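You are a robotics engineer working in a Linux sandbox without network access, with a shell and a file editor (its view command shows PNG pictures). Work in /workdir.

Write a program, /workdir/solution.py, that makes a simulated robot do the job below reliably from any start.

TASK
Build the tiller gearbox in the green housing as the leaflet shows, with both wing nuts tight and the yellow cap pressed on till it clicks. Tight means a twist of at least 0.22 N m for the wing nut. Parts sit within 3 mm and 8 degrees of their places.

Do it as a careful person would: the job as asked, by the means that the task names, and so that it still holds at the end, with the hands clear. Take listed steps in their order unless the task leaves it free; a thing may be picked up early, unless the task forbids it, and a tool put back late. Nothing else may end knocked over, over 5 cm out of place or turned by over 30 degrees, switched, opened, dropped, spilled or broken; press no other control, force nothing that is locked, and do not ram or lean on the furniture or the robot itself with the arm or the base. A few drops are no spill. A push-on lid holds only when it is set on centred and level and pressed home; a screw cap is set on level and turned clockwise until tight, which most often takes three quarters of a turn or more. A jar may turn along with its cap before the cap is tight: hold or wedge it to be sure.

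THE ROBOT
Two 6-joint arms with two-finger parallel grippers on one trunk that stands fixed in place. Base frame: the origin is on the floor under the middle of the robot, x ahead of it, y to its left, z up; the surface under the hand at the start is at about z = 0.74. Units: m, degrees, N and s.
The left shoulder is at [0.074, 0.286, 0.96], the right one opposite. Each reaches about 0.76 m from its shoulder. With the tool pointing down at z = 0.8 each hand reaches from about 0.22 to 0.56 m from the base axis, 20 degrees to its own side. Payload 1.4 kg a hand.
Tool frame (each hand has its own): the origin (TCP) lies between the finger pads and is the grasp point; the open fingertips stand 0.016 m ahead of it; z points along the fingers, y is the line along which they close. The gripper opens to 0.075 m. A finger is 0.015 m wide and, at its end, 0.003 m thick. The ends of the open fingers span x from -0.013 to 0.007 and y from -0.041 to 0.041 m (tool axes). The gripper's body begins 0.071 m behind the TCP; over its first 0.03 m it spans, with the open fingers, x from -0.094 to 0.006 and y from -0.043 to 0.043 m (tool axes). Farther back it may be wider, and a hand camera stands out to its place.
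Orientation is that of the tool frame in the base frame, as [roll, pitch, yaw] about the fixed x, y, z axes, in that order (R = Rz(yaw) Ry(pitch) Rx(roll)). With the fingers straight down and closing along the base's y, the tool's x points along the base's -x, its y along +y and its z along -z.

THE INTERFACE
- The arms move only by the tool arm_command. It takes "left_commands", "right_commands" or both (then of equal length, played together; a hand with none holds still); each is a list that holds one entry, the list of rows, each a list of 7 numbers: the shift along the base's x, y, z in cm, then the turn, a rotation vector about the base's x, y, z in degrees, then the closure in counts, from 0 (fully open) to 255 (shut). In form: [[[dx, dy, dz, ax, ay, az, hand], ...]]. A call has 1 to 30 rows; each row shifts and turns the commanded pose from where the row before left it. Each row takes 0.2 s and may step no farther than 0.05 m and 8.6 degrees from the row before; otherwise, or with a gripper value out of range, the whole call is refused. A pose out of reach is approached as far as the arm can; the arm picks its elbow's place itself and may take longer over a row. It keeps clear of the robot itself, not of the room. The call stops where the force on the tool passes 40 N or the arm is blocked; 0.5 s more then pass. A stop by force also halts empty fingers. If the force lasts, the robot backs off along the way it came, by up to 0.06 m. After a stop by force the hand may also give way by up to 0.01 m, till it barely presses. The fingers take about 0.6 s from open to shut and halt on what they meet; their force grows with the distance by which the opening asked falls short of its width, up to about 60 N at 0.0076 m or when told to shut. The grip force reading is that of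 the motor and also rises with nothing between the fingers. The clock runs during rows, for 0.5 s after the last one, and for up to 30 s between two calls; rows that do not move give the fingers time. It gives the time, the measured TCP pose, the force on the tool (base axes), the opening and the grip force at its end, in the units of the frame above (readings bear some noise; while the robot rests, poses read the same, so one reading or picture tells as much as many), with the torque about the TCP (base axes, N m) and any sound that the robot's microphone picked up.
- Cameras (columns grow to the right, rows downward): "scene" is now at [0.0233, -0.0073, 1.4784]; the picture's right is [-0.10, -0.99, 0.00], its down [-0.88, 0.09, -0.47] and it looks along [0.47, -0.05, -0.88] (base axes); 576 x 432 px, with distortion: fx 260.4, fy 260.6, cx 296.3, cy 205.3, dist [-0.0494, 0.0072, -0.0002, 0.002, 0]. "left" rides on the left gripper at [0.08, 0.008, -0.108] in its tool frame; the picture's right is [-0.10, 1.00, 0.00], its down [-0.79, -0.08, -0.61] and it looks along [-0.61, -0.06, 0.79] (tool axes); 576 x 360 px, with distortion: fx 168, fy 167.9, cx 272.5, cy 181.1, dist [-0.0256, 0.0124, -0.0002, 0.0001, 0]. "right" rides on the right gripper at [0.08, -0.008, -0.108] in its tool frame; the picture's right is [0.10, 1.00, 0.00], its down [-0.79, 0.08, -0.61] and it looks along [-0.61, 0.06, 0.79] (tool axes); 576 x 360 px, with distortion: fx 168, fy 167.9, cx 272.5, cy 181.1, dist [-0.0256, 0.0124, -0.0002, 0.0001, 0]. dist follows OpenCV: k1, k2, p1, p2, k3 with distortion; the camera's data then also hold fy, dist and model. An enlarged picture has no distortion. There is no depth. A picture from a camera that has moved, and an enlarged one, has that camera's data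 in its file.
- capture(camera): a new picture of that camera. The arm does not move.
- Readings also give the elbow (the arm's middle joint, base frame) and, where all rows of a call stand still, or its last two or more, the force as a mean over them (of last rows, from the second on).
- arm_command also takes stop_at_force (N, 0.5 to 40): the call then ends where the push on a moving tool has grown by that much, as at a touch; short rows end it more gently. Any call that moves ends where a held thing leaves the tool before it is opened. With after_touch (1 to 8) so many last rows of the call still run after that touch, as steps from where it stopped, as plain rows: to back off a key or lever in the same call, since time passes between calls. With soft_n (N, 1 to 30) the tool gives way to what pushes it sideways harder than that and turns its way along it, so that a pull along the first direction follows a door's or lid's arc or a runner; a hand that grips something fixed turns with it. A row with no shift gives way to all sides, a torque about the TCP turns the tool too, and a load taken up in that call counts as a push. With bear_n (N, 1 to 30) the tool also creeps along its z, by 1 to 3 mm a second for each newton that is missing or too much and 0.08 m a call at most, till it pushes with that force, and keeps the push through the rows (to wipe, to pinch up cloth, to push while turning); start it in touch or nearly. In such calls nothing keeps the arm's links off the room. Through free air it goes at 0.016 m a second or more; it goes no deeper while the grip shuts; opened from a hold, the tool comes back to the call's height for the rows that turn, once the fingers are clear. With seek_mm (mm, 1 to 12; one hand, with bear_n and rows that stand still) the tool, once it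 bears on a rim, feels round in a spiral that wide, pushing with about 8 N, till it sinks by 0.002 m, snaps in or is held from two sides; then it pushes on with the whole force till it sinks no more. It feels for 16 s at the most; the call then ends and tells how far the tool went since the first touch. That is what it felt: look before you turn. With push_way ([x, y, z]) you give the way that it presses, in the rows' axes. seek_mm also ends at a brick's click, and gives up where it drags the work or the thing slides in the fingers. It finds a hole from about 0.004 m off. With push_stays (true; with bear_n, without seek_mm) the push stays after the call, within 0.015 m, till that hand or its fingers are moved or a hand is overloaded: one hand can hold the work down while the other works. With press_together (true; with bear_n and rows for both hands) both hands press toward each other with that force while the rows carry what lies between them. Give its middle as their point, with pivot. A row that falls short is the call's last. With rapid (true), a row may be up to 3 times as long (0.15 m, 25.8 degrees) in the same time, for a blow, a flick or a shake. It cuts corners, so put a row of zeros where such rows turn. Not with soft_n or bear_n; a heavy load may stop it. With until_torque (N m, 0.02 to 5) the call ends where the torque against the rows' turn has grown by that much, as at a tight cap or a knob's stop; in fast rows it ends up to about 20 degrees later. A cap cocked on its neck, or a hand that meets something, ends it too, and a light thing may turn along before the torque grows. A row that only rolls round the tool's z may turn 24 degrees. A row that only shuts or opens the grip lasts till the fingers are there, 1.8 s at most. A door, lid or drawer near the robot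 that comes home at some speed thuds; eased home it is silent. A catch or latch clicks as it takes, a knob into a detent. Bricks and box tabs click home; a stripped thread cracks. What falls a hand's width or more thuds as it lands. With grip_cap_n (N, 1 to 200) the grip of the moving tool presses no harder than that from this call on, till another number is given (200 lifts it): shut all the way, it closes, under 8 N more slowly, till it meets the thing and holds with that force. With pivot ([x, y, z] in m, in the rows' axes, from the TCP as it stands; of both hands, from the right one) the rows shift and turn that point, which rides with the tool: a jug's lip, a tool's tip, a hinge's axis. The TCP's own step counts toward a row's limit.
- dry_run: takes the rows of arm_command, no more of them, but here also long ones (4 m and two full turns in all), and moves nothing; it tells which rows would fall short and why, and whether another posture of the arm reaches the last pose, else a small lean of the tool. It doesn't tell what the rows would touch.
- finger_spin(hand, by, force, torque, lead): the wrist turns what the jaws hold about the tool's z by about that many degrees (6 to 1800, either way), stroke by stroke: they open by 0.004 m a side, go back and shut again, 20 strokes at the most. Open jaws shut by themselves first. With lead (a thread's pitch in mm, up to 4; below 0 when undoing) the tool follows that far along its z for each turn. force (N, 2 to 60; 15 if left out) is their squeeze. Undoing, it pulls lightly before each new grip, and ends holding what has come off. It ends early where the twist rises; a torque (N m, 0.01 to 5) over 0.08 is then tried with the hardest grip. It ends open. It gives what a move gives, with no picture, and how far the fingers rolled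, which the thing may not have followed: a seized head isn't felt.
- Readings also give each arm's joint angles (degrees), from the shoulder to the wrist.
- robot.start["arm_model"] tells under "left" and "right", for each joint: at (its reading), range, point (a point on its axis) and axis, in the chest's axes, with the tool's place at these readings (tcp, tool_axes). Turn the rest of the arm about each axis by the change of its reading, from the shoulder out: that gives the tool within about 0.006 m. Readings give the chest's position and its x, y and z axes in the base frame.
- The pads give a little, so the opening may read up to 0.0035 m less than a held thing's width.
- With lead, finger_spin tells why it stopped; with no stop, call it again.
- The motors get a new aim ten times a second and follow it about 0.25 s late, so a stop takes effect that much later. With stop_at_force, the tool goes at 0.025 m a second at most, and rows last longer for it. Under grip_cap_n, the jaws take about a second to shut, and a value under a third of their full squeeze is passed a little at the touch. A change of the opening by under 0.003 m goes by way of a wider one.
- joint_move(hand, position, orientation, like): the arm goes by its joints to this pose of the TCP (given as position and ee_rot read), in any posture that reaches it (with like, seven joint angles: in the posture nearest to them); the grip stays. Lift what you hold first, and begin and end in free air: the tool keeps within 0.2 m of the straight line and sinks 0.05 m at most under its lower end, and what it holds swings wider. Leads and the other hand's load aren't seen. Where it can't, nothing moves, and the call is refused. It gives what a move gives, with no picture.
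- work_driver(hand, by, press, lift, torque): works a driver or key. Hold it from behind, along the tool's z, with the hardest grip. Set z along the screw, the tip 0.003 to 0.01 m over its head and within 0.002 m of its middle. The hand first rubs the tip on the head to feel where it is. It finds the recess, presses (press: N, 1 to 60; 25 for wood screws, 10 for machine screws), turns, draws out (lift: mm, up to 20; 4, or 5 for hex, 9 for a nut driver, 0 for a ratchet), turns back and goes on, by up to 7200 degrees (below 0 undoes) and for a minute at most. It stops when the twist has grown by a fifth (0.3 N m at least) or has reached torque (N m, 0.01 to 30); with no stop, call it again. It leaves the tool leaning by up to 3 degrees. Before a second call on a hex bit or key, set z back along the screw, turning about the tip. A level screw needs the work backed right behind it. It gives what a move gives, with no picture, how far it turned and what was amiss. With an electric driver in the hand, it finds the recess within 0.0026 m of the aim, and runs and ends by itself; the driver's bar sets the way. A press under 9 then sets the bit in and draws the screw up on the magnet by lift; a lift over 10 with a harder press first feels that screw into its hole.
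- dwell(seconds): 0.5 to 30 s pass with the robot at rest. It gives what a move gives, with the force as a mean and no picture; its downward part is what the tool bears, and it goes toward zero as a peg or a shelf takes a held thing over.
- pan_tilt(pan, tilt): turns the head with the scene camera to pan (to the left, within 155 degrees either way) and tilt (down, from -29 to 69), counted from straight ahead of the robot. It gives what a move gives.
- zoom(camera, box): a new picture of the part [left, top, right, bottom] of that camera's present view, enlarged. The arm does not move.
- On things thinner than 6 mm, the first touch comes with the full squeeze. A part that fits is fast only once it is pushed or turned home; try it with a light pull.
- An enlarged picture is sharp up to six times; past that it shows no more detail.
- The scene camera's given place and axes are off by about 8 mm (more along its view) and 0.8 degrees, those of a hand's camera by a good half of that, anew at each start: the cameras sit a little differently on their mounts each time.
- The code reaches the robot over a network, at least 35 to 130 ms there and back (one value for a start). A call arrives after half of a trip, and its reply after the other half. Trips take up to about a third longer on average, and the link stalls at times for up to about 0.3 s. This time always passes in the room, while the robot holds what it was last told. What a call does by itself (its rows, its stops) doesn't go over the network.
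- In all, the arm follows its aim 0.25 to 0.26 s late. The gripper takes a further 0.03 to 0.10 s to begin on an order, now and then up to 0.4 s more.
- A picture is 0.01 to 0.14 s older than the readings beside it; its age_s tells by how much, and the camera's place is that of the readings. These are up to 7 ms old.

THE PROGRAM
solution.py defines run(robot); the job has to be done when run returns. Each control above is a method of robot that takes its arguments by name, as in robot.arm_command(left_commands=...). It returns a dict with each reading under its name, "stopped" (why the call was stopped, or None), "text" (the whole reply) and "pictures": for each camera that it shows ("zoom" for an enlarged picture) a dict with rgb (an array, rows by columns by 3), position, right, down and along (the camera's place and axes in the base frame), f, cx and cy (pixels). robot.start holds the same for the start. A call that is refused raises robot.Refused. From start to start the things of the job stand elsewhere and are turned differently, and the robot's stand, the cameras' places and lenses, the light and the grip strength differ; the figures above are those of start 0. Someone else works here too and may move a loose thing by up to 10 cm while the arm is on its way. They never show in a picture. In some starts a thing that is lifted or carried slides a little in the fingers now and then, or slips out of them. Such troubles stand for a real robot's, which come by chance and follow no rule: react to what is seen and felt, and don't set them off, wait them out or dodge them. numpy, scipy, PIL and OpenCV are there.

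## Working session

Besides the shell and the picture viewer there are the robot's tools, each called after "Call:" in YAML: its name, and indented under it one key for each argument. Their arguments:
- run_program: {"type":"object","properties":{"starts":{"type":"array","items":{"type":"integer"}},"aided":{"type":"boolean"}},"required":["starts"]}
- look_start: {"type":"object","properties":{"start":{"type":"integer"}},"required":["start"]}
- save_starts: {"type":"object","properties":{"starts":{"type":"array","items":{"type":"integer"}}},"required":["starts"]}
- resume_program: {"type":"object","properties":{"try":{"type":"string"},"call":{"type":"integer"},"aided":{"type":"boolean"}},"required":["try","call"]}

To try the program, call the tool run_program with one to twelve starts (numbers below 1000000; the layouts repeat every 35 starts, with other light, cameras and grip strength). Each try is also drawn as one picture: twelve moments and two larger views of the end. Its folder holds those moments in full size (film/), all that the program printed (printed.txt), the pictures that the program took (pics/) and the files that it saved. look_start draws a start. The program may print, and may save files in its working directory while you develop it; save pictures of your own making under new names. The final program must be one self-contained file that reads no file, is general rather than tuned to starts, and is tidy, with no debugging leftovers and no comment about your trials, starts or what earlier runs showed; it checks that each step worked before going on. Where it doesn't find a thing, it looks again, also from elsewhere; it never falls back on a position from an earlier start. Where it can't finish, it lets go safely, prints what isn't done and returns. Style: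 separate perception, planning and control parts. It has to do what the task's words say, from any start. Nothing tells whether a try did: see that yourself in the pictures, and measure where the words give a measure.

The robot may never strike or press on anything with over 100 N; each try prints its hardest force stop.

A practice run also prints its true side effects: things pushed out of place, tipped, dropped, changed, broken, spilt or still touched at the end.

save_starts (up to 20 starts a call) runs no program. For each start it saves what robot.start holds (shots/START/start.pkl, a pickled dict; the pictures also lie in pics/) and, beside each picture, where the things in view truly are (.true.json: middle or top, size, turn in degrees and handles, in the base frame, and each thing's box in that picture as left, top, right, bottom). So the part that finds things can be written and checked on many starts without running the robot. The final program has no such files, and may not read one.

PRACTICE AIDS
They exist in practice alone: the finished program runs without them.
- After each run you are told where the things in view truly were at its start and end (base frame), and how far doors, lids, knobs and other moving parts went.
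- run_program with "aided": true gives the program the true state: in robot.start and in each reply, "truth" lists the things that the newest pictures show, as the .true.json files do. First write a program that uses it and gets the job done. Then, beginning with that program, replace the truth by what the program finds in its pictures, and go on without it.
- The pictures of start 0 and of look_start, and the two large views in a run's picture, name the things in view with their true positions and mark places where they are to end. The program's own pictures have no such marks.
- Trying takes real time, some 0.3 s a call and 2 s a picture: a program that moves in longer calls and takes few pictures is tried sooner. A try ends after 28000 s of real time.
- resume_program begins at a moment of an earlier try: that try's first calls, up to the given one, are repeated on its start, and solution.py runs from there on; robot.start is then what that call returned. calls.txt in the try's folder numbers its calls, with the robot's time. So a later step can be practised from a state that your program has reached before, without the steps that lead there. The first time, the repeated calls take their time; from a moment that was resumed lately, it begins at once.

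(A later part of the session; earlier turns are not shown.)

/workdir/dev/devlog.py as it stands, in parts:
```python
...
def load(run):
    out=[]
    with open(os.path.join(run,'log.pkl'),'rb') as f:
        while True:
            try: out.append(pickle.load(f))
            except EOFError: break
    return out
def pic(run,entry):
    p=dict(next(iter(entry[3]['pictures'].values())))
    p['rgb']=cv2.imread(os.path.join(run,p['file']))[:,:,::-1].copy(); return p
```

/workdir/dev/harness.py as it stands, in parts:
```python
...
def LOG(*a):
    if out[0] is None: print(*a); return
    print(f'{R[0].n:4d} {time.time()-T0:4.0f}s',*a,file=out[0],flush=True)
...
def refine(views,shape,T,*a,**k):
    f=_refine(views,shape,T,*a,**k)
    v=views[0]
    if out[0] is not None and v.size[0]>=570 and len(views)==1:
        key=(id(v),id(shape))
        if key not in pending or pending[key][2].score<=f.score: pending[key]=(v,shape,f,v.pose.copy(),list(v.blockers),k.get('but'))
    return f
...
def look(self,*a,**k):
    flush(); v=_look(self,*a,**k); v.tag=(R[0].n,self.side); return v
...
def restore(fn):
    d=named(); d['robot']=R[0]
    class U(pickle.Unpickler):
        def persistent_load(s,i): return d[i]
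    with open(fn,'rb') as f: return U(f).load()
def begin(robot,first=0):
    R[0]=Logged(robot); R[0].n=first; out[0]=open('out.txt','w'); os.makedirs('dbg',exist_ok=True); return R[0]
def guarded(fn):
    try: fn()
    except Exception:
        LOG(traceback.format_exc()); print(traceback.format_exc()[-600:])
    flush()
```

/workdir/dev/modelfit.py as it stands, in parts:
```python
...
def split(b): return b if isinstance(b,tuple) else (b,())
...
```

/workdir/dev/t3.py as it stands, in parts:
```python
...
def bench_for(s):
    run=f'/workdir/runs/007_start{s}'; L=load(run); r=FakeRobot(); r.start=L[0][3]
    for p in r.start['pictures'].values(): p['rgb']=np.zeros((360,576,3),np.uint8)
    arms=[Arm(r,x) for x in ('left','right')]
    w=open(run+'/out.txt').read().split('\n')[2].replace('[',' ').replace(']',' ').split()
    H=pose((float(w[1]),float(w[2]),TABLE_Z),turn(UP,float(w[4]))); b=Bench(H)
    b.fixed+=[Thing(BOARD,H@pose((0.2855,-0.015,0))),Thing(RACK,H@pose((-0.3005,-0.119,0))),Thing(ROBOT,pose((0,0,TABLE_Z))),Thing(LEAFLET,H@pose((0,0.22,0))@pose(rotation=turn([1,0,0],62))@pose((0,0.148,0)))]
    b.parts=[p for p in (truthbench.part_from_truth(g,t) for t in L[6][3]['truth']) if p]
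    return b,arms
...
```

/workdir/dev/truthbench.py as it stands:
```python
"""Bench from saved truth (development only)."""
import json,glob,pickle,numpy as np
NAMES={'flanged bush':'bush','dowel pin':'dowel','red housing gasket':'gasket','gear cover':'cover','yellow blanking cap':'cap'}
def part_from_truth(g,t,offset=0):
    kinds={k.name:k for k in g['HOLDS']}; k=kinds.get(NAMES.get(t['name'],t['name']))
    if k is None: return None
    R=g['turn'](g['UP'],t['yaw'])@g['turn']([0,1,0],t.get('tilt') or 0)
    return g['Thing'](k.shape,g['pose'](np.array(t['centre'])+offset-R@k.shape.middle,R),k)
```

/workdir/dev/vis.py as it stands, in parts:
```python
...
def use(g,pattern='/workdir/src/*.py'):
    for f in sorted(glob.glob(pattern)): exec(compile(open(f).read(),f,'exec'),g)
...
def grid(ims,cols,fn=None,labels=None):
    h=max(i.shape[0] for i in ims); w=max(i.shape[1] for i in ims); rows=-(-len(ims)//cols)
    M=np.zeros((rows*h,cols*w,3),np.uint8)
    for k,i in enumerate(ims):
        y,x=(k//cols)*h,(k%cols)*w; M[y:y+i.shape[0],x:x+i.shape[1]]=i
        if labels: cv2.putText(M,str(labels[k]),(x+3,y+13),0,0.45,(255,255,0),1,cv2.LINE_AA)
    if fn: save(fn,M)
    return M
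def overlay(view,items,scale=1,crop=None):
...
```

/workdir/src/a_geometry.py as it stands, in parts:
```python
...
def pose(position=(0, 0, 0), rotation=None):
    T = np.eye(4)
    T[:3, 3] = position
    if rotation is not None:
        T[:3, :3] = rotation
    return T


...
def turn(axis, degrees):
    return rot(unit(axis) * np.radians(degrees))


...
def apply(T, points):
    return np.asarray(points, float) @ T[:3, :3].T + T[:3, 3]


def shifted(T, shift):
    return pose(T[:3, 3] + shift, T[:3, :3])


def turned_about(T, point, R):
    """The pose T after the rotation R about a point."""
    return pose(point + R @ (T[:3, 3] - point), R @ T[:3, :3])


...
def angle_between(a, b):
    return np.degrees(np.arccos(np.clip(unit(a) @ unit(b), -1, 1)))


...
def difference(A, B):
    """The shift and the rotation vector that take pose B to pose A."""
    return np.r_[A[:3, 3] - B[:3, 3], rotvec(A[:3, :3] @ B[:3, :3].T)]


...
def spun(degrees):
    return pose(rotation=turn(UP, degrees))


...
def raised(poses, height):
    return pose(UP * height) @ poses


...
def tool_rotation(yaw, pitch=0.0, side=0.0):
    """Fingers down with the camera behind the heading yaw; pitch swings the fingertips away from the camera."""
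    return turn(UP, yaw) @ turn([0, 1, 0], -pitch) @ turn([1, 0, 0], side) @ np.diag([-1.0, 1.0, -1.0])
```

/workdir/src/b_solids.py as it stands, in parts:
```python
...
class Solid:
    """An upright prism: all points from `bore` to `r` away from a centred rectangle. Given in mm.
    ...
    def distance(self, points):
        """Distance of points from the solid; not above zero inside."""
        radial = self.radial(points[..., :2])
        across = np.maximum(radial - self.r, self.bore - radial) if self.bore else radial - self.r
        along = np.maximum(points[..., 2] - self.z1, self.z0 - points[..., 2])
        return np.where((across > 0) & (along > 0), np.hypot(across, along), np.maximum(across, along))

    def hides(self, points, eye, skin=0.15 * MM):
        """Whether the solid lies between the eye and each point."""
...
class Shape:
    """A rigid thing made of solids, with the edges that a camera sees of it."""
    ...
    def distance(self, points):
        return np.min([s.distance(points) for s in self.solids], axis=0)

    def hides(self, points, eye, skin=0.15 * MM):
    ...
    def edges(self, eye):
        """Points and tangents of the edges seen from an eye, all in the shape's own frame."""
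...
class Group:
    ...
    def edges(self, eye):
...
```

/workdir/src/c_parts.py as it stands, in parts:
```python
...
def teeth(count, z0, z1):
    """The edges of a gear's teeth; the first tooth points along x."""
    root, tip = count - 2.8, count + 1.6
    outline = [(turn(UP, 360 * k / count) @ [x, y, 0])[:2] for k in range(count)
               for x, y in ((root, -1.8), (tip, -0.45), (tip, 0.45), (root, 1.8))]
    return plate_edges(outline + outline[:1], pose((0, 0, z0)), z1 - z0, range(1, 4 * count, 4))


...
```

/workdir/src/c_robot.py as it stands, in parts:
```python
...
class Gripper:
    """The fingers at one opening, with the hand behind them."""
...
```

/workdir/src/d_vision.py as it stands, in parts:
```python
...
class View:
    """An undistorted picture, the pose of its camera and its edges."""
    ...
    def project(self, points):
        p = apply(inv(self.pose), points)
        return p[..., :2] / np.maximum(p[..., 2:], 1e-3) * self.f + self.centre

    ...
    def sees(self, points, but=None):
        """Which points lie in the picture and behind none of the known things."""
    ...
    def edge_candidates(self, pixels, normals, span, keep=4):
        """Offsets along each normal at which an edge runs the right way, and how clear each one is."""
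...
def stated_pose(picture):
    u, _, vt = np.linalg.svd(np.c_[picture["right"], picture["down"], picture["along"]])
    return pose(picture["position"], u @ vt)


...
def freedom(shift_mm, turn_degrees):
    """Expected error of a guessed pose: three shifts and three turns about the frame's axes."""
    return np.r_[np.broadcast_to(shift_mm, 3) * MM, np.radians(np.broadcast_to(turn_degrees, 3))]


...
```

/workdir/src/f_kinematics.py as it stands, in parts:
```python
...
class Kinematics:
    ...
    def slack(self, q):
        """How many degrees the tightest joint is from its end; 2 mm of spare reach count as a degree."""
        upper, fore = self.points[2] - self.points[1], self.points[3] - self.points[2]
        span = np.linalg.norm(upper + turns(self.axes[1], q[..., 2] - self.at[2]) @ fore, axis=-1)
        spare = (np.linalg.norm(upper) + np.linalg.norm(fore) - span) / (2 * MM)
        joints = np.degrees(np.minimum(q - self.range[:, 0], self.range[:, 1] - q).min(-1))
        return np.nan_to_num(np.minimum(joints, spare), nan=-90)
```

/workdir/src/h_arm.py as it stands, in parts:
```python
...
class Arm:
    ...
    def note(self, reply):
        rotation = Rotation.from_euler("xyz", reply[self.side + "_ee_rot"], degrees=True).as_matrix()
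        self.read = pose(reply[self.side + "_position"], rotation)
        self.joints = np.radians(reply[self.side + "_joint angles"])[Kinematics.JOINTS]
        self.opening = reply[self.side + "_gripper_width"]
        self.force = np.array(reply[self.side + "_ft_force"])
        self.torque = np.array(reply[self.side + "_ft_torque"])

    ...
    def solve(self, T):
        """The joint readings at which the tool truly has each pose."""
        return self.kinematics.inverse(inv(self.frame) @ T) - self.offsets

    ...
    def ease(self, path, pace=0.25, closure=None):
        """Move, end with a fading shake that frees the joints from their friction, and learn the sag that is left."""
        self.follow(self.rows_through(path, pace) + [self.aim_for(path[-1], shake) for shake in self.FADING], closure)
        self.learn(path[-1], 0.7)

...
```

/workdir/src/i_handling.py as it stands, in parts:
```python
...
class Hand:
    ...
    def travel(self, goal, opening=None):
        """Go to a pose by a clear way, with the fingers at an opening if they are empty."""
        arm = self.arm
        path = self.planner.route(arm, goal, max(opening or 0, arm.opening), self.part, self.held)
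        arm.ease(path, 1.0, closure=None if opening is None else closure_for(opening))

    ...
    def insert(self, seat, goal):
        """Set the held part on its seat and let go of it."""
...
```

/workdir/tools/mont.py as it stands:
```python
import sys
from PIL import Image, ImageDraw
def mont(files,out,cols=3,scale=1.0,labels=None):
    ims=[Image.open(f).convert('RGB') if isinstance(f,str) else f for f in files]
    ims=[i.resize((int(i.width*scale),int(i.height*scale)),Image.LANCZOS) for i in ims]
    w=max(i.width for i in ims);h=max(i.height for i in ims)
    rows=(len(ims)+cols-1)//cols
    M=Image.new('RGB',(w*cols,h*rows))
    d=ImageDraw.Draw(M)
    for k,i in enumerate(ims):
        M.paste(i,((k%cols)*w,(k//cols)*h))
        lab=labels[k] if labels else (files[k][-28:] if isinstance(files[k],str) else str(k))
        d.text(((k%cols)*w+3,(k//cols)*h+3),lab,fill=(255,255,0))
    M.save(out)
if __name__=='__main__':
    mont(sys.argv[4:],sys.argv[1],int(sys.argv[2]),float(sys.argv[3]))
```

```bash
cd /workdir; cat > dev/brief.py <<'E'
"""brief.py RUN [first last] : compact log"""
import sys,re,glob
run=sorted(glob.glob(f'/workdir/runs/{sys.argv[1]}*'))[0]; a,b=(map(int,sys.argv[2:4]) if len(sys.argv)>3 else (0,10**9))
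last=None; o=''
for l in open(run+'/out.txt'):
    m=re.match(r'\s*(\d+)\s+(\d+)s (.*)',l)
    if not m: o+='\n'+l.rstrip()[:150]; continue
    n=int(m[1]); t=re.sub(r'\s+',' ',m[3]).replace('[ ','[').replace(' ]',']').replace('-0. ','0 ').replace('-0.]','0]').replace('. ',' ')
    if not a<=n<=b or t.startswith('CHECK'): continue
    if t.startswith('lower'):
        w=t.split(); t=f'v{w[2]}/{w[4]}'+re.search(r'\[.*?\]',t)[0]; o+=' '+t; continue
    if t.startswith('settle'): o+=' ~'+t[7:]; continue
    o+=f'\n{n} '+(f'{m[2]}s ' if t.startswith('PLAN') else '')+t
print(o)
E
python3 dev/brief.py 012 0 48; python3 dev/brief.py 012 95 400
```

```text
2 left True [-1.423 -1.383 -3.718]
4 right True [2.897 -0.369 0.482]
11 housing [0.418 -0.078 0.74] -89.45493104268509 offset [-0.005 -0.007 0] 13
11 18s PLAN input bush right cost 0.8 [0.439 -0.303 0.76] pick z [0 0 -1.] place x [-0.714 0.7 0.]
14 fix 0.83 1061 [-0.1 3.1 -2 -1.1 0.9 1.5]
16 fix 0.84 908 [2.2 -1.1 -0.2 -0.7 -0.1 -0.4]
18 fix 0.81 836 [1.1 -2.1 1.5 -0.5 -0.6 0.1]
20 find bush 0.65 307 [3.9 3 1.4 0.4 0.4 0.]
22 find bush 0.65 307 [0.1 0.4 -0.1 0.1 0 0] ~[0.8 -0.1 0.9]
23 at grip [0.8 -0.1 0.9]
24 gripped 23.7 of 25.6 ~[0.5 0.6 1.2]
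26 held bush 0.61 278 [0.1 -0.1 -0.7 0 -0.2 0]
28 fix 0.79 715 [-0.2 2.4 2.7 0.5 0.2 0.]
29 held bush 0.62 277 [0.2 0 -0.2 0 0.1 0] ~[0.1 0.5 0.5]
31 fix 0.78 714 [-0.5 0.3 0 0 0.1 0.1]
31 over [-0.6 0.7 0.6] [0.2 0.1 0.2] v15.0/15.9[0 0.4] v16.0/12.9[-1.6 -1.5] v16.0/9.9[-3.1 -1.8] v15.9/6.9[-3.3 -1.9]
35 left 15.9
39 fix 0.76 767 [1 -0.8 -0.1 0 -0.1 -0.1]
40 find bush 0.22 292 [-3.3 -1.8 0.8 -1.5 0.7 0]
40 79s PLAN middle bush right cost 0.8 [0.373 -0.426 0.76] pick z [0 0 -1.] place x [-0.492 -0.871 0]
42 find bush 0.63 302 [0.2 0.8 0 -0.7 1.3 0.]
44 find bush 0.65 306 [-0.2 -1 0 0.1 -0.1 0] ~[-0.3 0.3 -0.3]
45 at grip [-0.3 0.3 -0.3]
46 gripped 24.6 of 25.6 ~[0.2 0 0.7]
48 held bush 0.64 276 [-0.4 -0.1 0.1 0.1 -0.2 0.]
 ~[0.5 0.2 1.2]
95 at grip [0.5 0.2 1.2]
96 gripped 10.8 of 11.9 ~[3.6 2.4 5.5] ~[0.6 -0.2 1.]
99 held input pinion 0.61 200 [-0.4 0.3 -0.8 -0.4 -0.6 -0.2]
101 fix 0.78 697 [0.7 0.2 0.2 0.1 0.2 0.]
102 held input pinion 0.63 201 [-0.1 -0.1 0.1 0 -0.2 -0.1] ~[-3.5 -2.2 -0.9] ~[-2.1 -1 -1.9] ~[-2 -0.5 -2.]
106 fix 0.77 697 [-0.9 -0.8 -0.2 -0.1 0.2 0]
106 over [-3.7 -1.2 -1.8] [-0.3 0.4 0.2] ~[-4.2 -2.5 -0.4] ~[-2.4 -2.1 -1.2] ~[-2.4 -1.3 -1.5]
110 fix 0.77 695 [-1.2 0 0.3 -0.2 0.1 0.1]
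110 over [-4.5 -1.2 -1.2] [-0.5 0.7 0.3] ~[-3.4 -1.2 -2.1] ~[-3.5 -1.7 -1.] ~[-2.6 -0.6 -2.2]
114 fix 0.77 697 [-1 0.1 0 0 0.1 0.1]
114 over [-4 -1 -1.7] [-0.2 0.7 0.4] v26.7/23.7[-3.6 -1.6] v23.4/20.7[-6 -2.8] v22.5/17.7[-6.7 -3.7] v21.3/14.7[-7 -4.1] v19.7/11.7[-8.1 -5.]
119 left 19.7
123 fix 0.77 726 [3.5 0.6 0 0.3 -0.4 -0.2]
124 find input pinion 0.13 219 [1.6 -1.1 0.1 -1.3 -3.1 0]
124 250s PLAN double gear right cost 0.7 [0.492 -0.181 0.772] pick z [0 0 -1.] place x [-0.508 0.861 0.]
126 find double gear 0.73 420 [0.5 1.1 -3.3 -0.5 0.2 0]
128 find double gear 0.69 372 [0.1 0.4 0.5 0 0 0.] ~[1.2 0.4 1.5] ~[-1.1 -0.6 -1.9] ~[0.1 -0.4 0.6]
131 at grip [0.1 -0.4 0.6]
132 gripped 11.5 of 11.9 ~[3.5 1 8.8] ~[1.1 1.9 3.3]
135 held double gear 0.69 328 [0.2 -0.2 1 0.2 -0.1 -6.7]
137 fix 0.81 506 [-1.4 1.3 -1.5 0.2 -0.1 -0.1]
138 held double gear 0.73 328 [0.4 -0.1 -0.4 0.1 0.4 0.]
139 mesh [0.09, 0.08, 0.07, 0.06, 0.07, 0.09] 223 phase 6.7 ~[0.6 0.3 0.2]
141 fix 0.81 527 [-0.4 0.8 0.3 0 0.1 0.1]
141 over [-0.2 0.7 0.6] [-0.2 0.1 0.1] v22.6/21.4[0 -0.6] v18.7/18.4[-0.2 0.7] v16.0/15.4[-0.4 0.4] v9.3/8.4[0.4 0.1] v6.7/1.4[0.4 -0.5] v5.9/-5.6[0.2 -0.8]
147 left 5.9
151 fix 0.80 599 [0.4 -1 -0.8 -0.2 0 0.]
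152 find double gear 0.73 376 [-0.5 -1.7 1.8 0.1 -0.1 0]
152 319s PLAN output gear right cost 0.7 [0.3 -0.428 0.793] pick z [0 0 -1.] place x [-0.268 0.963 0.]
155 find output gear 0.72 453 [0.9 -4.8 -2.6 -1.8 0.9 0.]
157 find output gear 0.73 410 [0.1 0.1 1.1 -0.2 0.1 0.] ~[0.9 -0.3 1.]
158 at grip [0.9 -0.3 1.]
159 gripped 11.2 of 11.9 ~[3 -2.7 4.] ~[1.6 -1.5 1.9]
162 held output gear 0.69 358 [-1.7 0.1 -0.1 -0.1 -0.2 -6.4]
165 fix 0.71 479 [-0.8 0.2 -1.2 -0.1 -0.1 0]
166 held output gear 0.61 357 [0.3 0.1 -0.2 -0.1 0 -11.3]
167 mesh [0.26, 0.22, 0.22, 0.44, 0.52, 0.51] 256 phase 2.6 ~[2.6 1.9 1.6] ~[0.6 0.4 0.7]
170 fix 0.77 478 [0.1 0.3 0 0 0 0.]
170 over [-0.2 0.7 0.9] [-0.1 0 -0.1] v20.8/21.1[0 1.3] v18.3/18.1[-0.3 0.4] v15.3/15.1[0.5 0.6] v10.2/8.1[0.6 0.7] v2.3/1.1[1 1.1] v0.5/-5.9[0.7 1.6] v0.5/-12.9[0.9 0.4]
177 left 0.5
181 fix 0.78 511 [0 -0.4 -0.5 0 0 0]
182 find output gear 0.61 400 [-0.3 -0.5 0.8 0.4 0.1 0.]
182 407s PLAN far dowel right cost 0.8 [0.312 -0.201 0.752] pick z [0 0 -1.] place x [-0.268 0.963 0.]
185 find dowel 0.66 132 [3.2 -4.4 -0.6 -0.3 0.1 0.]
187 find dowel 0.69 132 [-0.3 -0.4 -0.1 -1.8 -0.4 0.] ~[-0.1 0.5 0.8]
188 at grip [-0.1 0.5 0.8]
189 gripped 8.6 of 10.0 ~[-0.2 -0.8 0.2]
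191 held dowel 0.66 73 [-1.1 -0.1 -1 0.6 2.1 -0.2]
194 fix 0.75 492 [0 1.1 0.6 0.2 0.4 0.]
195 held dowel 0.67 72 [0.8 0 -1.7 -0.3 -1.7 0.] ~[1.7 -0.2 2.2] ~[-0.3 1.2 0.7] ~[0.7 -0.7 1.]
199 fix 0.70 456 [0 0.2 0 0 0 -0.1]
199 over [0 -1 1.3] [-0.2 -0.1 0.1] v15.3/12.7[-1.2 -1.] v12.7/9.7[-1 -1.1] v12.9/6.7[-1.4 -0.7] v12.7/3.7[-1.3 -0.9]
203 left 12.7
207 fix 0.73 522 [0.5 -0.2 -0.3 0 0 0.1]
208 find dowel 0.65 106 [0.2 -1.3 1.3 0.3 1 0.]
208 476s PLAN near dowel right cost 0.8 [0.334 -0.314 0.761] pick z [0 0 -1.] place x [-0.963 -0.268 0]
210 find dowel 0.71 109 [2.3 -3.9 -3.4 2.5 -0.1 0.]
212 find dowel 0.68 132 [0 0.9 0.9 -0.6 -0.2 0] ~[-1.2 -0.1 -0.3]
213 at grip [-1.2 -0.1 -0.3]
214 gripped 8.6 of 10.0 ~[1.4 -0.3 0.7]
216 held dowel 0.69 74 [-0.2 0 -1.9 -0.2 -0.6 0.]
219 fix 0.79 529 [-3 -1.3 1.1 -0.5 0.4 0.1]
220 held dowel 0.62 77 [0.9 -0.3 -1.1 0.2 0.2 0.] ~[-0.2 0.3 -0.5]
222 fix 0.78 522 [-0.1 -0.6 0 0 0.1 0]
222 over [0.3 -0.7 -0.5] [-0.1 0.1 0] v14.7/14.5[0.8 -0.7] v12.9/11.5[0.2 -0.4] v12.5/8.5[-1.3 -1.5] v12.3/5.5[-1.2 -1.8] v12.3/2.5[-1.3 -1.7]
227 left 12.3
231 fix 0.78 579 [0.5 0.5 -0.1 0.1 -0.1 0]
232 find dowel 0.38 81 [-5 -1.5 0.3 -0.4 2.3 0.]
232 534s PLAN gasket left cost 2.9 [0.295 0.223 0.758] pick z [0 0.087 -0.996] place x [-0.009 0.996 -0.087]
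237 fix 0.71 804 [0 -7.5 5.8 -2.6 0 0.]
239 fix 0.71 603 [0.7 0.7 1.1 0.2 -0.2 0.1]
241 fix 0.68 591 [2.8 4 -0.8 0.5 -0.3 -0.1]
244 find gasket 0.73 395 [5.6 -1.8 -2.6 -0.7 -0.7 0.5]
246 find gasket 0.72 405 [-0.7 0.3 0.5 -0.1 0 0.] ~[0 0.3 0.3]
247 at grip [0 0.3 0.3]
248 gripped 7.7 of 8.9 ~[1.3 0.5 -0.5]
250 held gasket 0.71 313 [0.5 0 -0.2 -0.3 0.4 0.1]
253 fix 0.61 318 [-1.6 1.8 0.5 0.3 -0.4 0.1]
254 held gasket 0.61 316 [0 -0.1 -0.1 0.4 0.5 -0.1] ~[-0.1 -0.3 -1.1]
256 fix 0.63 306 [0.1 0.1 0.1 -0.2 0.1 0.]
256 over [1.1 -2.2 -0.6] [-0.4 0.2 -0.2] ~[1 0.3 1.1] ~[-0.2 -0.1 0.6]
259 fix 0.63 310 [-0.3 -0.1 0.1 0 0 0]
259 over [0.3 -2.6 1.1] [-0.3 0 0] ~[0.1 1.1 -1.1] ~[-0.4 -1.8 1.5] ~[-0.6 -0.1 0.5]
263 fix 0.64 308 [0 0 0.2 0 0 0]
263 over [0.5 -2.7 0.7] [-0.1 0 -0.1] v38.0/35.1[-0.5 1.9] v33.6/32.1[-0.3 -0.8] v32.7/29.1[-1.3 0.3] v32.3/26.1[-1.8 0.7] v32.8/23.1[-2.1 1.2]
268 left 32.8
272 fix 0.49 352 [0.3 0.5 -0.2 0.1 0.1 -0.1]
273 find gasket 0.47 286 [0.1 -1 0.4 0.2 3.5 -0.3]
273 651s PLAN cover left cost 1.8 [0.536 0.221 0.761] pick z [0.018 -0.342 -0.94] place x [-0.94 -0.009 -0.342]
275 find cover 0.70 783 [0.3 5 -2.1 1 -0.8 0.3]
277 find cover 0.66 758 [-0.2 -0.2 0.1 -0.2 0.1 -0.1] ~[-0.2 0.9 0.7]
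278 at grip [-0.2 0.9 0.7]
279 gripped 27.7 of 27.6 ~[5.6 -1.6 12.1] ~[1.7 -1.3 1.7]
282 held cover 0.64 715 [-3 -0.2 1.5 0.1 -0.2 0]
285 fix 0.43 351 [1.5 -4.7 2.2 -0.8 -0.8 -0.1]
286 held cover 0.63 716 [-0.1 0 0.1 0.2 -0.1 0.1] ~[1.4 -1 -0.6] ~[1.3 -0.3 1.2] ~[0.8 -0.5 1.4]
290 fix 0.42 388 [0.2 0.4 -0.3 -0.1 0.1 0]
290 over [1.3 -0.1 1.] [-0.3 0.2 0.2] ~[-0.4 0.3 -1.3]
292 fix 0.42 406 [-0.2 -0.2 -0.3 0 0 0.]
292 over [-0.5 0.1 -1.5] [-0.1 0.2 0.1] v46.8/45.7[-0.2 -0.9] v43.1/42.7[0.8 2.1] v40.6/39.7[0.4 0.2] v38.0/36.7[-0.9 0.6] v31.9/29.7[-0.2 0.8] v30.3/22.7[-0.5 1.7] v29.8/15.7[-1.2 1.2]
299 left 29.8
303 fix 0.45 400 [-1 -0.2 -1 0.1 0.1 -0.1]
304 find cover 0.20 726 [-0.1 -0.3 -4.2 0.2 2.6 0.1]
```

```bash
cd /workdir; rm -f view/*; d=runs/012_start0/dbg; python3 tools/mont.py view/a.png 3 0.8 $d/0029.jpg $d/0040.jpg $d/0114.jpg $d/0195.jpg $d/0208.jpg $d/0220.jpg $d/0254.jpg $d/0263.jpg $d/0292.jpg; python3 dev/brief.py 012 48 94
```

```text
48 held bush 0.64 276 [-0.4 -0.1 0.1 0.1 -0.2 0.]
51 fix 0.79 586 [-0.4 -1 1.5 -0.8 -0.4 0.1]
52 held bush 0.64 276 [0.1 0.1 -0.2 -0.1 0.1 0] ~[-0.1 0.2 0.5]
54 fix 0.80 580 [0.1 0 0.3 0 0 0]
54 over [0.1 0.9 1.] [0.2 0.2 0.] v15.5/15.5[0 -0.4] v12.8/12.5[1 1.2] v9.0/9.5[0.8 0.1] v3.4/2.5[0.5 0.6] v2.9/-4.5[-1.2 -0.3] v2.5/-11.5[-1.2 -0.3]
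60 left 2.5
64 fix 0.81 641 [0 -1.1 -0.7 -0.1 0.1 -0.1]
65 find bush 0.72 291 [0.9 0 4.2 -0.3 0.1 0.]
65 127s PLAN output bush right cost 2.8 [0.608 -0.444 0.751] pick z [0.415 -0.081 -0.906] place x [-0.461 0.781 -0.423]
67 find bush 0.65 317 [6 1.5 1.4 -0.3 0 0]
69 find bush 0.62 315 [0.3 -0.8 0.4 0 -0.1 0.] ~[-0.6 0.2 -1.9] ~[-0.2 -0.7 0.6]
71 at grip [-0.2 -0.7 0.6]
72 gripped 24.0 of 25.6 ~[2.5 -0.1 3.8]
74 held bush 0.58 272 [0 -0.1 0 0 0.2 -0.1]
76 fix 0.80 571 [-0.9 -1.8 -0.6 0.3 0.3 -0.1]
77 held bush 0.59 271 [0.1 0 0 0 0.1 0] ~[0.6 -0.4 0.2]
79 fix 0.81 554 [-0.6 0.6 0.1 0 0 0.1]
79 over [-0.4 0.2 0.5] [-0.3 0 0.2] v16.1/16.0[1 -0.7] v12.2/13.0[0.9 0.5] v9.5/10.0[1.2 0.3] v4.1/3.0[0.8 -0.4] v3.7/-4.0[0.5 -0.5] v3.1/-11.0[0.3 -0.8]
85 left 3.1
89 fix 0.81 581 [0.5 -0.1 0 0 0 0.1]
90 find bush 0.66 284 [-0.4 1 2.8 -0.2 -0.2 0]
90 175s PLAN input pinion right cost 3.0 [0.552 -0.019 0.78] pick z [0.446 0.227 -0.866] place x [-0.618 0.607 -0.5]
92 find input pinion 0.63 243 [3.2 -0.1 1.3 -0.9 1 0]
94 find input pinion 0.64 242 [0.3 0.7 0.9 0.1 -0.2 0.]
```

View /workdir/view/a.png

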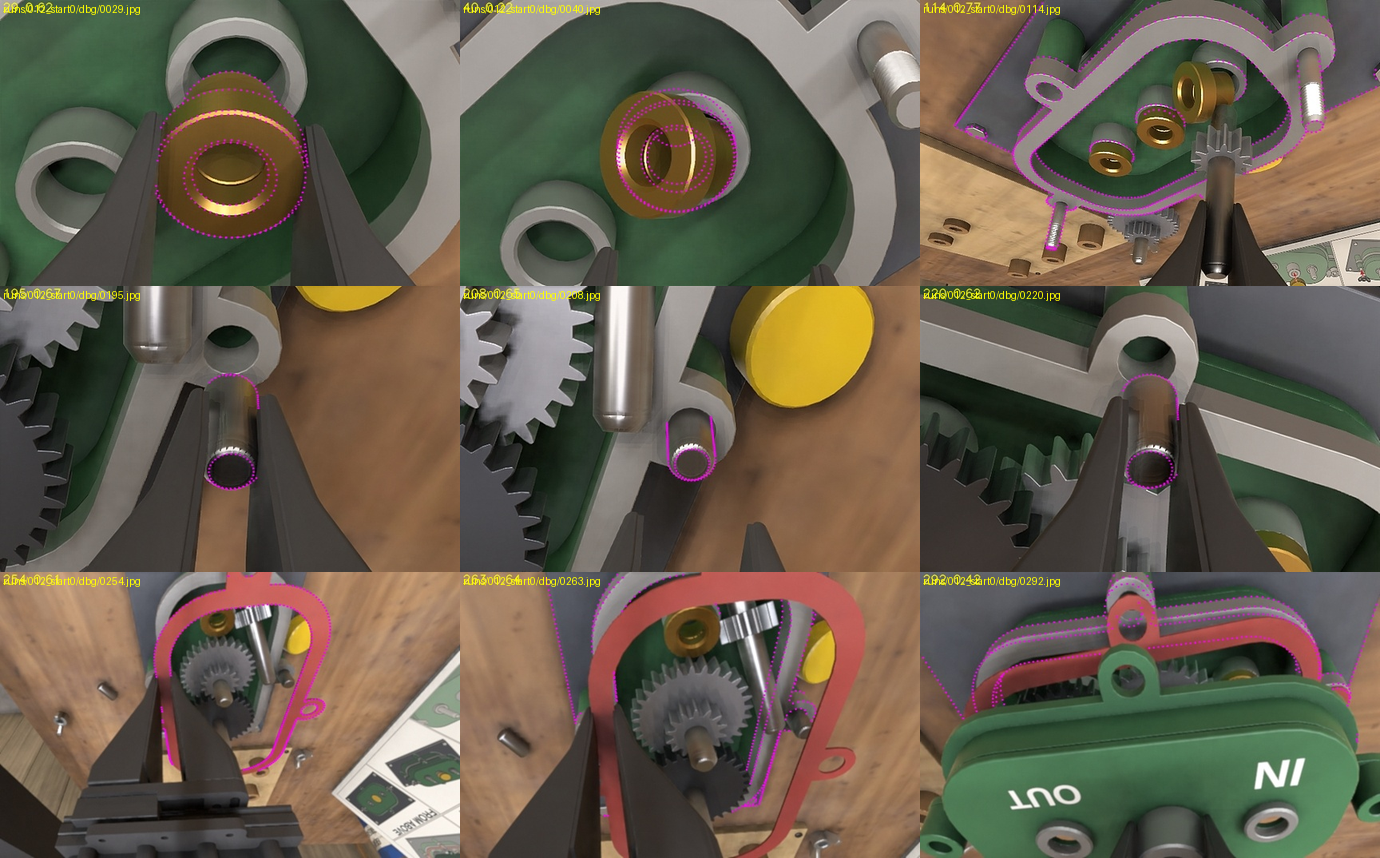

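```bash
cd /workdir; cat > dev/stub_multi.py <<'E'
import sys,pickle
sys.path.insert(0,'/workdir/dev')
import harness as h
from harness import g,LOG
globals().update({k:v for k,v in g.items() if not k.startswith('__')})
CK,SPOTS=%s
def run(robot):
    robot=h.begin(robot)
    def go():
        b,planner,hands,head=h.restore(CK)
        old=[a for a in hands if a.side=='right'][0]
        for a in hands: a.sag=np.zeros(6); a.play=getattr(a,'play',np.zeros(6)); a.note(robot.start); a.aim=a.read
        hand=hands[old]; arm=old; H=b.housing.T; rec=[]
        arm.ease([raised(arm.T,0.05)])
        for yaw,pitch in ((-70,10),(-40,-15),(-10,25),(20,0),(45,35),(70,-10),(95,20),(125,0),(140,25)):
            R=tool_rotation(yaw,pitch); goal=pose(b.housing.middle+0.115*UP-R[:,2]*[0.08,0.08,0]+R[:,0]*[0.02,0.02,0],R)
            if arm.kinematics.slack(arm.solve(goal))<3: LOG('skip',yaw); continue
            hand.travel(goal,0.075); hand.fix(); n=robot.n; rec.append((n,'housing',arm.T@arm.mount,arm.T))
            for name,at,hw in SPOTS:
                arm.look(apply(H,np.array(at)*MM),hw); rec.append((robot.n,name,arm.T@arm.mount,arm.T))
        pickle.dump((H,rec),open('rec.pkl','wb'))
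    h.guarded(go)
E
python3 - <<'E'
s=open('/workdir/dev/stub_multi.py').read()
open('/workdir/solution.py','w').write(s%repr(('/workdir/runs/009_start0/ck_146.pkl',[('b',(15,0,35),0.045),('p',(-50,0,55),0.06),('c',(-16,78,11),0.03)])))
E
grep CHECK runs/009_start0/out.txt | tail -1
```

```text
 146  152s CHECKPOINT 146 input pinion
```

Call:
resume_program:
  try: "009_start0"
  call: 146
  aided: true

```text
start 0: the program ran to its end; ended at 200 s after 36 calls; force stops 0; side effects: none; picture: runs/013_start0/film.png
truly, at the start (base frame, m): flanged bush middle [0.613, -0.437, 0.751], turned -56.0 degrees; flanged bush middle [0.378, -0.419, 0.76], turned -111.0 degrees; flanged bush middle [0.444, -0.296, 0.76], turned -59.0 degrees; input pinion middle [0.557, -0.012, 0.78], turned -153.0 degrees; double gear middle [0.497, -0.174, 0.772], turned 179.0 degrees; output gear middle [0.305, -0.421, 0.793], turned 76.0 degrees; dowel pin middle [0.317, -0.194, 0.752], turned 98.0 degrees; dowel pin middle [0.339, -0.307, 0.761], turned -165.0 degrees; red housing gasket middle [0.3, 0.23, 0.758], turned -90.0 degrees; gear cover middle [0.541, 0.228, 0.761], turned -177.0 degrees; wing nut middle [0.232, -0.143, 0.749], turned 73.0 degrees; wing nut middle [0.559, -0.254, 0.749], turned -111.0 degrees; yellow blanking cap middle [0.498, -0.052, 0.751], turned -104.0 degrees
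truly, at the end (base frame, m): flanged bush middle [0.42, -0.107, 0.765], turned -95.0 degrees; flanged bush middle [0.42, -0.062, 0.765], turned -30.0 degrees; flanged bush middle [0.42, -0.019, 0.765], turned -45.0 degrees; input pinion middle [0.42, -0.019, 0.797], turned 152.0 degrees; double gear middle [0.497, -0.174, 0.772], turned 179.0 degrees; output gear middle [0.305, -0.421, 0.793], turned 76.0 degrees; dowel pin middle [0.317, -0.194, 0.752], turned 98.0 degrees; dowel pin middle [0.339, -0.307, 0.761], turned -165.0 degrees; red housing gasket middle [0.3, 0.23, 0.758], turned -90.0 degrees; gear cover middle [0.541, 0.228, 0.761], turned -177.0 degrees; wing nut middle [0.232, -0.143, 0.749], turned 73.0 degrees; wing nut middle [0.559, -0.254, 0.749], turned -111.0 degrees; yellow blanking cap middle [0.498, -0.052, 0.751], turned -104.0 degrees; gearbox leaflet middle [0.754, -0.179, 0.873], turned -91.0 degrees
```

```bash
cd /workdir; python3 dev/brief.py 013; python3 - <<'E'
s=open('/workdir/dev/stub_multi.py').read()
open('/workdir/solution.py','w').write(s%repr(('/workdir/runs/012_start0/ck_208.pkl',[('g',(15,0,55),0.075),('d',(0,55,55),0.025),('e',(0,-55,44),0.025)])))
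E
```

```text
3 fix 0.79 690 [-0.5 -0.8 -1.6 0.1 0 0.1]
8 fix 0.82 747 [-3.3 0.4 -0.2 -0.2 0.6 0.]
13 fix 0.78 757 [2.7 -0.6 0.6 0 -0.2 -0.4]
18 fix 0.80 807 [-1.4 0 0.3 -0.2 0.1 0.3]
23 fix 0.81 703 [0.3 -0.7 -1.1 -0.2 0 -0.4]
26 skip 70
28 fix 0.75 696 [0.7 -0.3 -0.5 -0.1 -0.4 0.2]
33 fix 0.74 716 [1.1 -0.5 0.7 0 -0.2 0.1]
36 skip 140
```

Call:
resume_program:
  try: "012_start0"
  call: 208
  aided: true

```text
start 0: the program ran to its end; ended at 413 s after 36 calls; force stops 0; side effects: none; picture: runs/014_start0/film.png
truly, at the start (base frame, m): flanged bush middle [0.613, -0.437, 0.751], turned -56.0 degrees; flanged bush middle [0.378, -0.419, 0.76], turned -111.0 degrees; flanged bush middle [0.444, -0.296, 0.76], turned -59.0 degrees; input pinion middle [0.557, -0.012, 0.78], turned -153.0 degrees; double gear middle [0.497, -0.174, 0.772], turned 179.0 degrees; output gear middle [0.305, -0.421, 0.793], turned 76.0 degrees; dowel pin middle [0.317, -0.194, 0.752], turned 98.0 degrees; dowel pin middle [0.339, -0.307, 0.761], turned -165.0 degrees; red housing gasket middle [0.3, 0.23, 0.758], turned -90.0 degrees; gear cover middle [0.541, 0.228, 0.761], turned -177.0 degrees; wing nut middle [0.232, -0.143, 0.749], turned 73.0 degrees; wing nut middle [0.559, -0.254, 0.749], turned -111.0 degrees; yellow blanking cap middle [0.498, -0.052, 0.751], turned -104.0 degrees
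truly, at the end (base frame, m): flanged bush middle [0.421, -0.108, 0.765], turned -90.0 degrees; flanged bush middle [0.421, -0.061, 0.765], turned 0.0 degrees; flanged bush middle [0.42, -0.019, 0.765], turned -43.0 degrees; input pinion middle [0.419, -0.053, 0.782], turned 176.0 degrees; double gear middle [0.391, -0.064, 0.792], turned 94.0 degrees; output gear middle [0.439, -0.123, 0.798], turned -119.0 degrees; dowel pin middle [0.475, -0.07, 0.786], turned -74.0 degrees; dowel pin middle [0.339, -0.307, 0.761], turned -165.0 degrees; red housing gasket middle [0.3, 0.23, 0.758], turned -90.0 degrees; gear cover middle [0.541, 0.228, 0.761], turned -177.0 degrees; wing nut middle [0.232, -0.143, 0.749], turned 73.0 degrees; wing nut middle [0.559, -0.254, 0.749], turned -111.0 degrees; yellow blanking cap middle [0.498, -0.052, 0.751], turned -104.0 degrees; gearbox leaflet middle [0.754, -0.179, 0.873], turned -91.0 degrees
```

```bash
cd /workdir; cat > dev/rimfit.py <<'E'
"""Multi-view correction of model rims."""
from vis import *
import copy,pickle
use(globals())
def recs(run,names):
    L={e[0]:e for e in load(run)}; H,rec=pickle.load(open(run+'/rec.pkl','rb')); out=[]
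    for n,name,C,T in rec:
        if name in names:
            v=View(pic(run,L[n]),inv(H)@C); v.blockers=[(Gripper(0.075),inv(H)@T)]; v.n=n; out.append(v)
    return out
def pieces(shape,lines=None):
    out=[]
    for k,s in enumerate(shape.solids):
        for key in s.edges:
            c=copy.copy(s); c.edges=key; out.append((k,key,s,Shape([c],shape.step/MM)))
    if lines is not None:
        out.append((-1,'L',None,Shape([Solid(0.01,0,0.01,edges='')],shape.step/MM,lines)))
    return out
def rimfit(views,shape,T,lines=None,cams=False,xy=False,span=4,tie=None,show=True,sig=None):
    P=pieces(shape,lines); m=4*len(P); n=m+6+6*len(views); Js=[];pl=[];cl=[];own=[]
    for iv,v in enumerate(views):
        eye=apply(inv(T),v.eye)
        for ip,(k,key,s,sh) in enumerate(P):
            p,t=sh.edges(eye); ok=~shape.hides(p,eye)
            if s is not None and key!='s':
                q=p-UP*(0.3*MM if key in 'tTi' else -0.3*MM)
                for o in shape.solids:
                    if o is not s: ok&=o.distance(q)>-0.1*MM
            if not ok.any(): continue
            p,t=p[ok],t[ok]; ok=v.sees(apply(T,p),T); p,t=p[ok],t[ok]
            if not len(p): continue
            W=apply(T,p); px=v.project(W); al=v.project(W+t@T[:3,:3].T*1e-4)-px; al/=np.linalg.norm(al,axis=1,keepdims=True)+1e-12; nr=np.c_[-al[:,1],al[:,0]]
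            place,clear=v.edge_candidates(px,nr,span)
            c=apply(inv(v.pose),W); sl=(np.c_[nr,-(nr*c[:,:2]).sum(1)/c[:,2]]*v.f/c[:,2:])@v.pose[:3,:3].T; lo=sl@T[:3,:3]
            d=p[:,:2]-(0 if s is None else s.at); d=d if s is None else np.sign(d)*np.maximum(np.abs(d)-s.half,0); d/=np.linalg.norm(d,axis=1,keepdims=True)+1e-12
            J=np.zeros((len(p),n)); J[:,4*ip]=(lo[:,:2]*d).sum(1); J[:,4*ip+1]=lo[:,2]; J[:,4*ip+2:4*ip+4]=lo[:,:2]
            J[:,m:m+6]=np.c_[sl,np.cross(W-T[:3,3],sl)]; J[:,m+6+6*iv:m+12+6*iv]=J[:,m:m+6]
            Js.append(J);pl.append(place);cl.append(clear);own+=[ip]*len(p)
    J=np.vstack(Js);place=np.vstack(pl);clear=np.vstack(cl);own=np.array(own)
    s=np.r_[np.tile([0.7,0.7]+[0.7 if xy else 1e-3]*2,len(P))*MM,freedom(5,3) if sig is None else sig,np.tile(freedom(3,1) if cams else freedom(0.05,0.01),len(views))]
    st=np.zeros(n); idx=np.arange(len(J))
    for width in np.geomspace(span*.7,.8,10):
        miss=place-(J@st)[:,None]; w=clear/(1+(miss/width)**2)**2; b=w.argmax(1); w=w[idx,b]/width**2*0.3
        Hs=J.T@(J*w[:,None])+np.diag(1/s**2); st=np.linalg.solve(Hs,J.T@(w*place[idx,b]))
    sc=np.max(clear*np.exp(-((place-(J@st)[:,None])/1.3)**2),axis=1)
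    T2=shifted(turned_about(T,T[:3,3],rot(st[m+3:m+6])),st[m:m+3])
    print('origin',(T2[:3,3]/MM).round(2),'tilt %.1f'%angle_between(T2[:3,2],UP),'score %.2f'%sc.mean())
    for ip,(k,key,so,sh) in enumerate(P):
        if (own==ip).sum()<15: continue
        d=st[4*ip:4*ip+4]/MM
        if so is None: print(f'  lines dr {d[0]:.2f} dz {d[1]:.2f} sc {sc[own==ip].mean():.2f}'); continue
        r=(so.bore if key in 'ij' else so.r)/MM; z=(so.z1 if key in 'tTi' else so.z0)/MM
        print(f'  {k:2d}{key} r {r:.2f}->{r+d[0]:.2f}'+(f' z {z:.2f}->{z+d[1]:.2f}' if key!='s' else '')+(f' at {so.at[0]/MM+d[2]:.2f} {so.at[1]/MM+d[3]:.2f}' if xy else '')+f' n {(own==ip).sum()} sc {sc[own==ip].mean():.2f}')
    return T2
E
cat > dev/t5.py <<'E'
from rimfit import *
I=np.eye(4)
V=recs('runs/013_start0',['housing'])
for v in V: v.blockers+=[(BUSH.shape,pose((x*MM,0,0.0142))) for x in SHAFT_X]+[(PINION.shape,pose((-0.05,0,0.016)))]
V2=recs('runs/014_start0',['housing'])
for v in V2: v.blockers+=[(Shape([Solid(38,30,70,half=(30,0))]),pose())]
rimfit(V+V2,HOUSING,I,cams=True,xy=True,span=3,sig=freedom(0.01,0.01))
V=recs('runs/013_start0',['b'])
for v in V: v.blockers+=[(HOUSING,I),(PINION.shape,pose((-0.05,0,0.016)))]
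for x in SHAFT_X[1:]:
    f=refine(V,BUSH.shape,pose((x*MM,0,0.0142)),freedom(2,1)); rimfit(V,BUSH.shape,f.T)
E
python3 dev/t5.py
```

```text
origin [0. 0. 0.] tilt 0.0 score 0.76
   0t r 39.10->39.07 z 44.30->44.23 at 0.03 0.01 n 1615 sc 0.85
   0b r 39.10->38.76 z 34.40->34.79 at 0.00 -0.38 n 439 sc 0.81
   0i r 30.20->30.22 z 44.30->44.21 at 0.05 0.01 n 1622 sc 0.87
   0j r 30.20->30.28 z 34.40->34.28 at 0.01 -0.08 n 855 sc 0.77
   2t r 0.50->0.42 z 8.00->7.85 at -0.20 -0.08 n 1834 sc 0.64
   3t r 13.30->13.55 z 28.00->27.80 at -50.07 0.02 n 127 sc 0.73
   4t r 13.30->13.63 z 28.00->27.88 at -8.03 -0.02 n 130 sc 0.68
   5t r 13.30->13.43 z 28.00->27.62 at 38.02 0.05 n 129 sc 0.59
   6s r 3.95->3.96 at 96.11 0.11 n 200 sc 0.59
   7t r 2.90->2.96 z 78.10->77.87 at 96.14 -0.04 n 92 sc 0.68
  10t r 5.80->5.49 z 11.50->11.71 at 110.91 58.78 n 67 sc 0.30
  11t r 5.80->5.38 z 11.50->12.02 at 110.99 -59.09 n 77 sc 0.83
  12s r 3.95->3.88 at -95.90 0.14 n 252 sc 0.77
  13t r 2.90->2.93 z 78.10->77.75 at -95.98 0.25 n 96 sc 0.72
  16t r 5.80->5.37 z 11.50->11.98 at -111.16 58.97 n 105 sc 0.78
  17t r 5.80->5.27 z 11.50->12.05 at -111.27 -58.94 n 86 sc 0.84
  18t r 9.80->9.99 z 44.30->44.04 at 95.84 0.10 n 91 sc 0.72
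  18b r 9.80->9.86 z 34.40->34.49 at 95.95 -0.01 n 25 sc 0.62
  19t r 9.80->9.91 z 44.30->44.22 at 0.00 54.79 n 188 sc 0.71
  19b r 9.80->9.85 z 34.40->34.42 at 0.04 54.96 n 42 sc 0.69
  19i r 5.25->5.29 z 44.30->44.13 at 0.03 55.04 n 136 sc 0.75
  22t r 9.80->9.90 z 44.30->44.13 at -95.87 0.11 n 114 sc 0.72
  22b r 9.80->9.71 z 34.40->34.42 at -95.99 0.03 n 28 sc 0.46
  23t r 9.80->9.92 z 44.30->44.22 at 0.03 -54.78 n 222 sc 0.76
  23b r 9.80->9.80 z 34.40->34.68 at 0.12 -54.93 n 101 sc 0.69
  23i r 5.25->5.30 z 44.30->44.30 at 0.07 -55.00 n 164 sc 0.68
origin [-8.33  0.23 15.34] tilt 0.1 score 0.76
   0t r 12.30->12.48 z 21.50->21.46 n 532 sc 0.79
   0i r 7.60->7.50 z 21.50->21.52 n 308 sc 0.78
   1t r 12.80->12.48 z 21.00->21.46 n 560 sc 0.79
   2b r 12.80->12.82 z 14.50->13.78 n 259 sc 0.70
   2i r 6.30->6.32 z 20.20->20.23 n 252 sc 0.77
   2s r 12.80->12.87 n 70 sc 0.53
   4j r 6.30->6.34 z 0.00->0.25 n 41 sc 0.69
origin [37.53 -0.29 15.19] tilt 0.2 score 0.72
   0t r 12.30->12.46 z 21.50->21.63 n 532 sc 0.76
   0i r 7.60->7.51 z 21.50->21.68 n 308 sc 0.80
   1t r 12.80->12.86 z 21.00->20.95 n 560 sc 0.62
   2b r 12.80->12.82 z 14.50->14.01 n 255 sc 0.75
   2i r 6.30->6.32 z 20.20->20.38 n 252 sc 0.80
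   2s r 12.80->12.93 n 70 sc 0.63
   4j r 6.30->6.48 z 0.00->0.06 n 40 sc 0.62
```

```bash
cd /workdir; cat > dev/t6.py <<'E'
from vis import *
use(globals())
L=load('runs/012_start0'); S=L[0][3]
rd=lambda r,side: pose(r[side+'_position'],Rotation.from_euler('xyz',r[side+'_ee_rot'],degrees=True).as_matrix())
M={s:inv(rd(S,s))@stated_pose(S['pictures'][s]) for s in ('left','right')}
last={}; o=[]
for e in L[1:]:
    if e[1]=='arm_command':
        for s in M: last[s]=rd(e[3],s)
    if e[1]=='zoom' and e[2]['camera'] in M:
        s=e[2]['camera']; T=stated_pose(e[3]['pictures']['zoom'])@inv(M[s]); d=difference(T,last[s]); last[s]=T
        if np.linalg.norm(d[:3])>0.7*MM: o.append(f"{e[0]}{s[0]}{(d[:3]/MM).round(1)}")
print(len([e for e in L if e[1]=='zoom']),' '.join(o))
E
python3 dev/t6.py; cat > dev/t5.py <<'E'
from rimfit import *
I=np.eye(4)
def best(V,kind,T,sig):
    return max((refine(V,kind.shape,T@spun(a),sig,(8,5,3,2)) for a in (np.arange(4)*kind.period/4 if kind.period else [0])),key=lambda f:f.score)
V=recs('runs/013_start0',['p'])
for v in V: v.blockers+=[(HOUSING,I)]+[(BUSH.shape,pose((x*MM,0,0.0153))) for x in SHAFT_X]
f=best(V,PINION,pose((-0.05,0,0.017)),freedom(2,2)); rimfit(V,PINION.shape,f.T,teeth(12,20,30.2))
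V=recs('runs/014_start0',['d'])
for v in V: v.blockers+=[(HOUSING,I)]
f=best(V,DOWEL,pose((0,0.055,0.034)),freedom(2,2)); rimfit(V,DOWEL.shape,f.T)
ims=[overlay(v,[(DOWEL.shape,f.T)],2,(300,400)) for v in V[:4]]
V=recs('runs/013_start0',['c'])
for v in V: v.blockers+=[(HOUSING,I)]
f=max((refine(V,CAP.shape,pose((-0.016,0.078,0.011),turn([1,0,0],-22))@pose((0,0,-0.0055+z)),freedom(5,8),(20,12,8,5,3,2)) for z in (-.002,0,.002)),key=lambda f:f.score); rimfit(V,CAP.shape,f.T,span=6)
ims+=[overlay(v,[(CAP.shape,f.T)],1.5,(300,400)) for v in V[:4]]
V=recs('runs/013_start0',['housing'])
for v in V: v.blockers+=[(HOUSING,I)]
f=best(V,DOUBLE,pose((0.1055,0.0765,0)),freedom(3,1)); rimfit(V,DOUBLE.shape,f.T,teeth(30,20,30))
grid(ims,4,'view/a.png')
E
rm -f view/*; python3 dev/t5.py
```

```text
99 2l[2.  0.6 0.1] 4r[ 0.8  0.3 -0.3] 18r[ 0.  -1.  -0.1] 26r[ 0.7  0.3 -0.2] 64r[-0.3 -0.6 -0.5] 65r[0.5 0.2 0.5] 89r[ 0.8 -0.1 -0.4] 101r[ 0.7 -0.2 -0.3] 106r[ 0.9 -0.2 -0.5] 110r[ 0.8 -0.  -0.1] 114r[ 0.4  0.5 -0.5] 126r[ 0.8  0.1 -0.2] 128r[ 0.8  0.3 -0.4] 155r[-0.1 -0.9 -0.1] 162r[-0.1 -0.9 -0. ] 165r[ 0.8  0.  -0.4] 170r[ 0.9 -0.1 -0.2] 181r[ 1.   0.2 -0.4] 185r[ 0.2 -1.  -0.4] 187r[ 0.  -1.1 -0.5] 191r[ 0.3 -1.3 -0.3] 194r[ 0.8  0.2 -0.1] 199r[ 0.7  0.4 -0.3] 207r[ 0.8  0.  -0.1] 210r[ 1.  -0.4 -0.6] 212r[ 0.9 -0.2 -0.5] 216r[ 1.1 -0.1 -0.2] 239l[-1.4  0.9 -0.2] 241l[-1.1  2.4 -0.3] 244l[ 2.5  1.1 -0.1] 246l[2.4 1.2 0.3] 250l[2.5 1.5 0. ] 253l[-1.2  2.1 -0.3] 256l[-0.9  2.2 -0.5] 259l[-0.9  2.3 -0.5] 263l[-1.   2.6 -0. ] 272l[-1.   3.  -0.2] 275l[-1.2  3.  -0.3] 277l[-1.   2.4 -0.6] 282l[-1.3  2.1 -0.5]
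origin [-51.27   0.11  17.39] tilt 0.1 score 0.67
   0s r 5.95->5.95 n 431 sc 0.72
   0T r 5.95->6.08 z 77.50->77.54 n 58 sc 0.55
   1t r 3.90->3.97 z 81.00->80.79 n 101 sc 0.55
   2b r 5.95->5.92 z 30.20->30.35 n 82 sc 0.82
  lines dr -0.07 dz 0.02 sc 0.64
origin [-0.43 55.21 34.59] tilt 1.7 score 0.49
   0s r 5.00->5.02 n 304 sc 0.48
   0T r 5.00->4.87 z 22.00->22.19 n 128 sc 0.49
   1t r 3.60->3.58 z 24.00->23.81 n 224 sc 0.51
origin [-17.89  75.93   5.96] tilt 20.3 score 0.72
   0t r 17.00->16.93 z 11.00->10.58 n 493 sc 0.69
   0b r 17.00->16.83 z 0.00->0.42 n 97 sc 0.81
   0s r 17.00->16.90 n 78 sc 0.81
origin [104.    76.84   0.16] tilt 0.2 score 0.65
   0s r 5.95->5.95 n 25 sc 0.66
   2b r 5.95->5.95 z 44.00->43.75 n 22 sc 0.88
  lines dr -0.00 dz 0.25 sc 0.65
```

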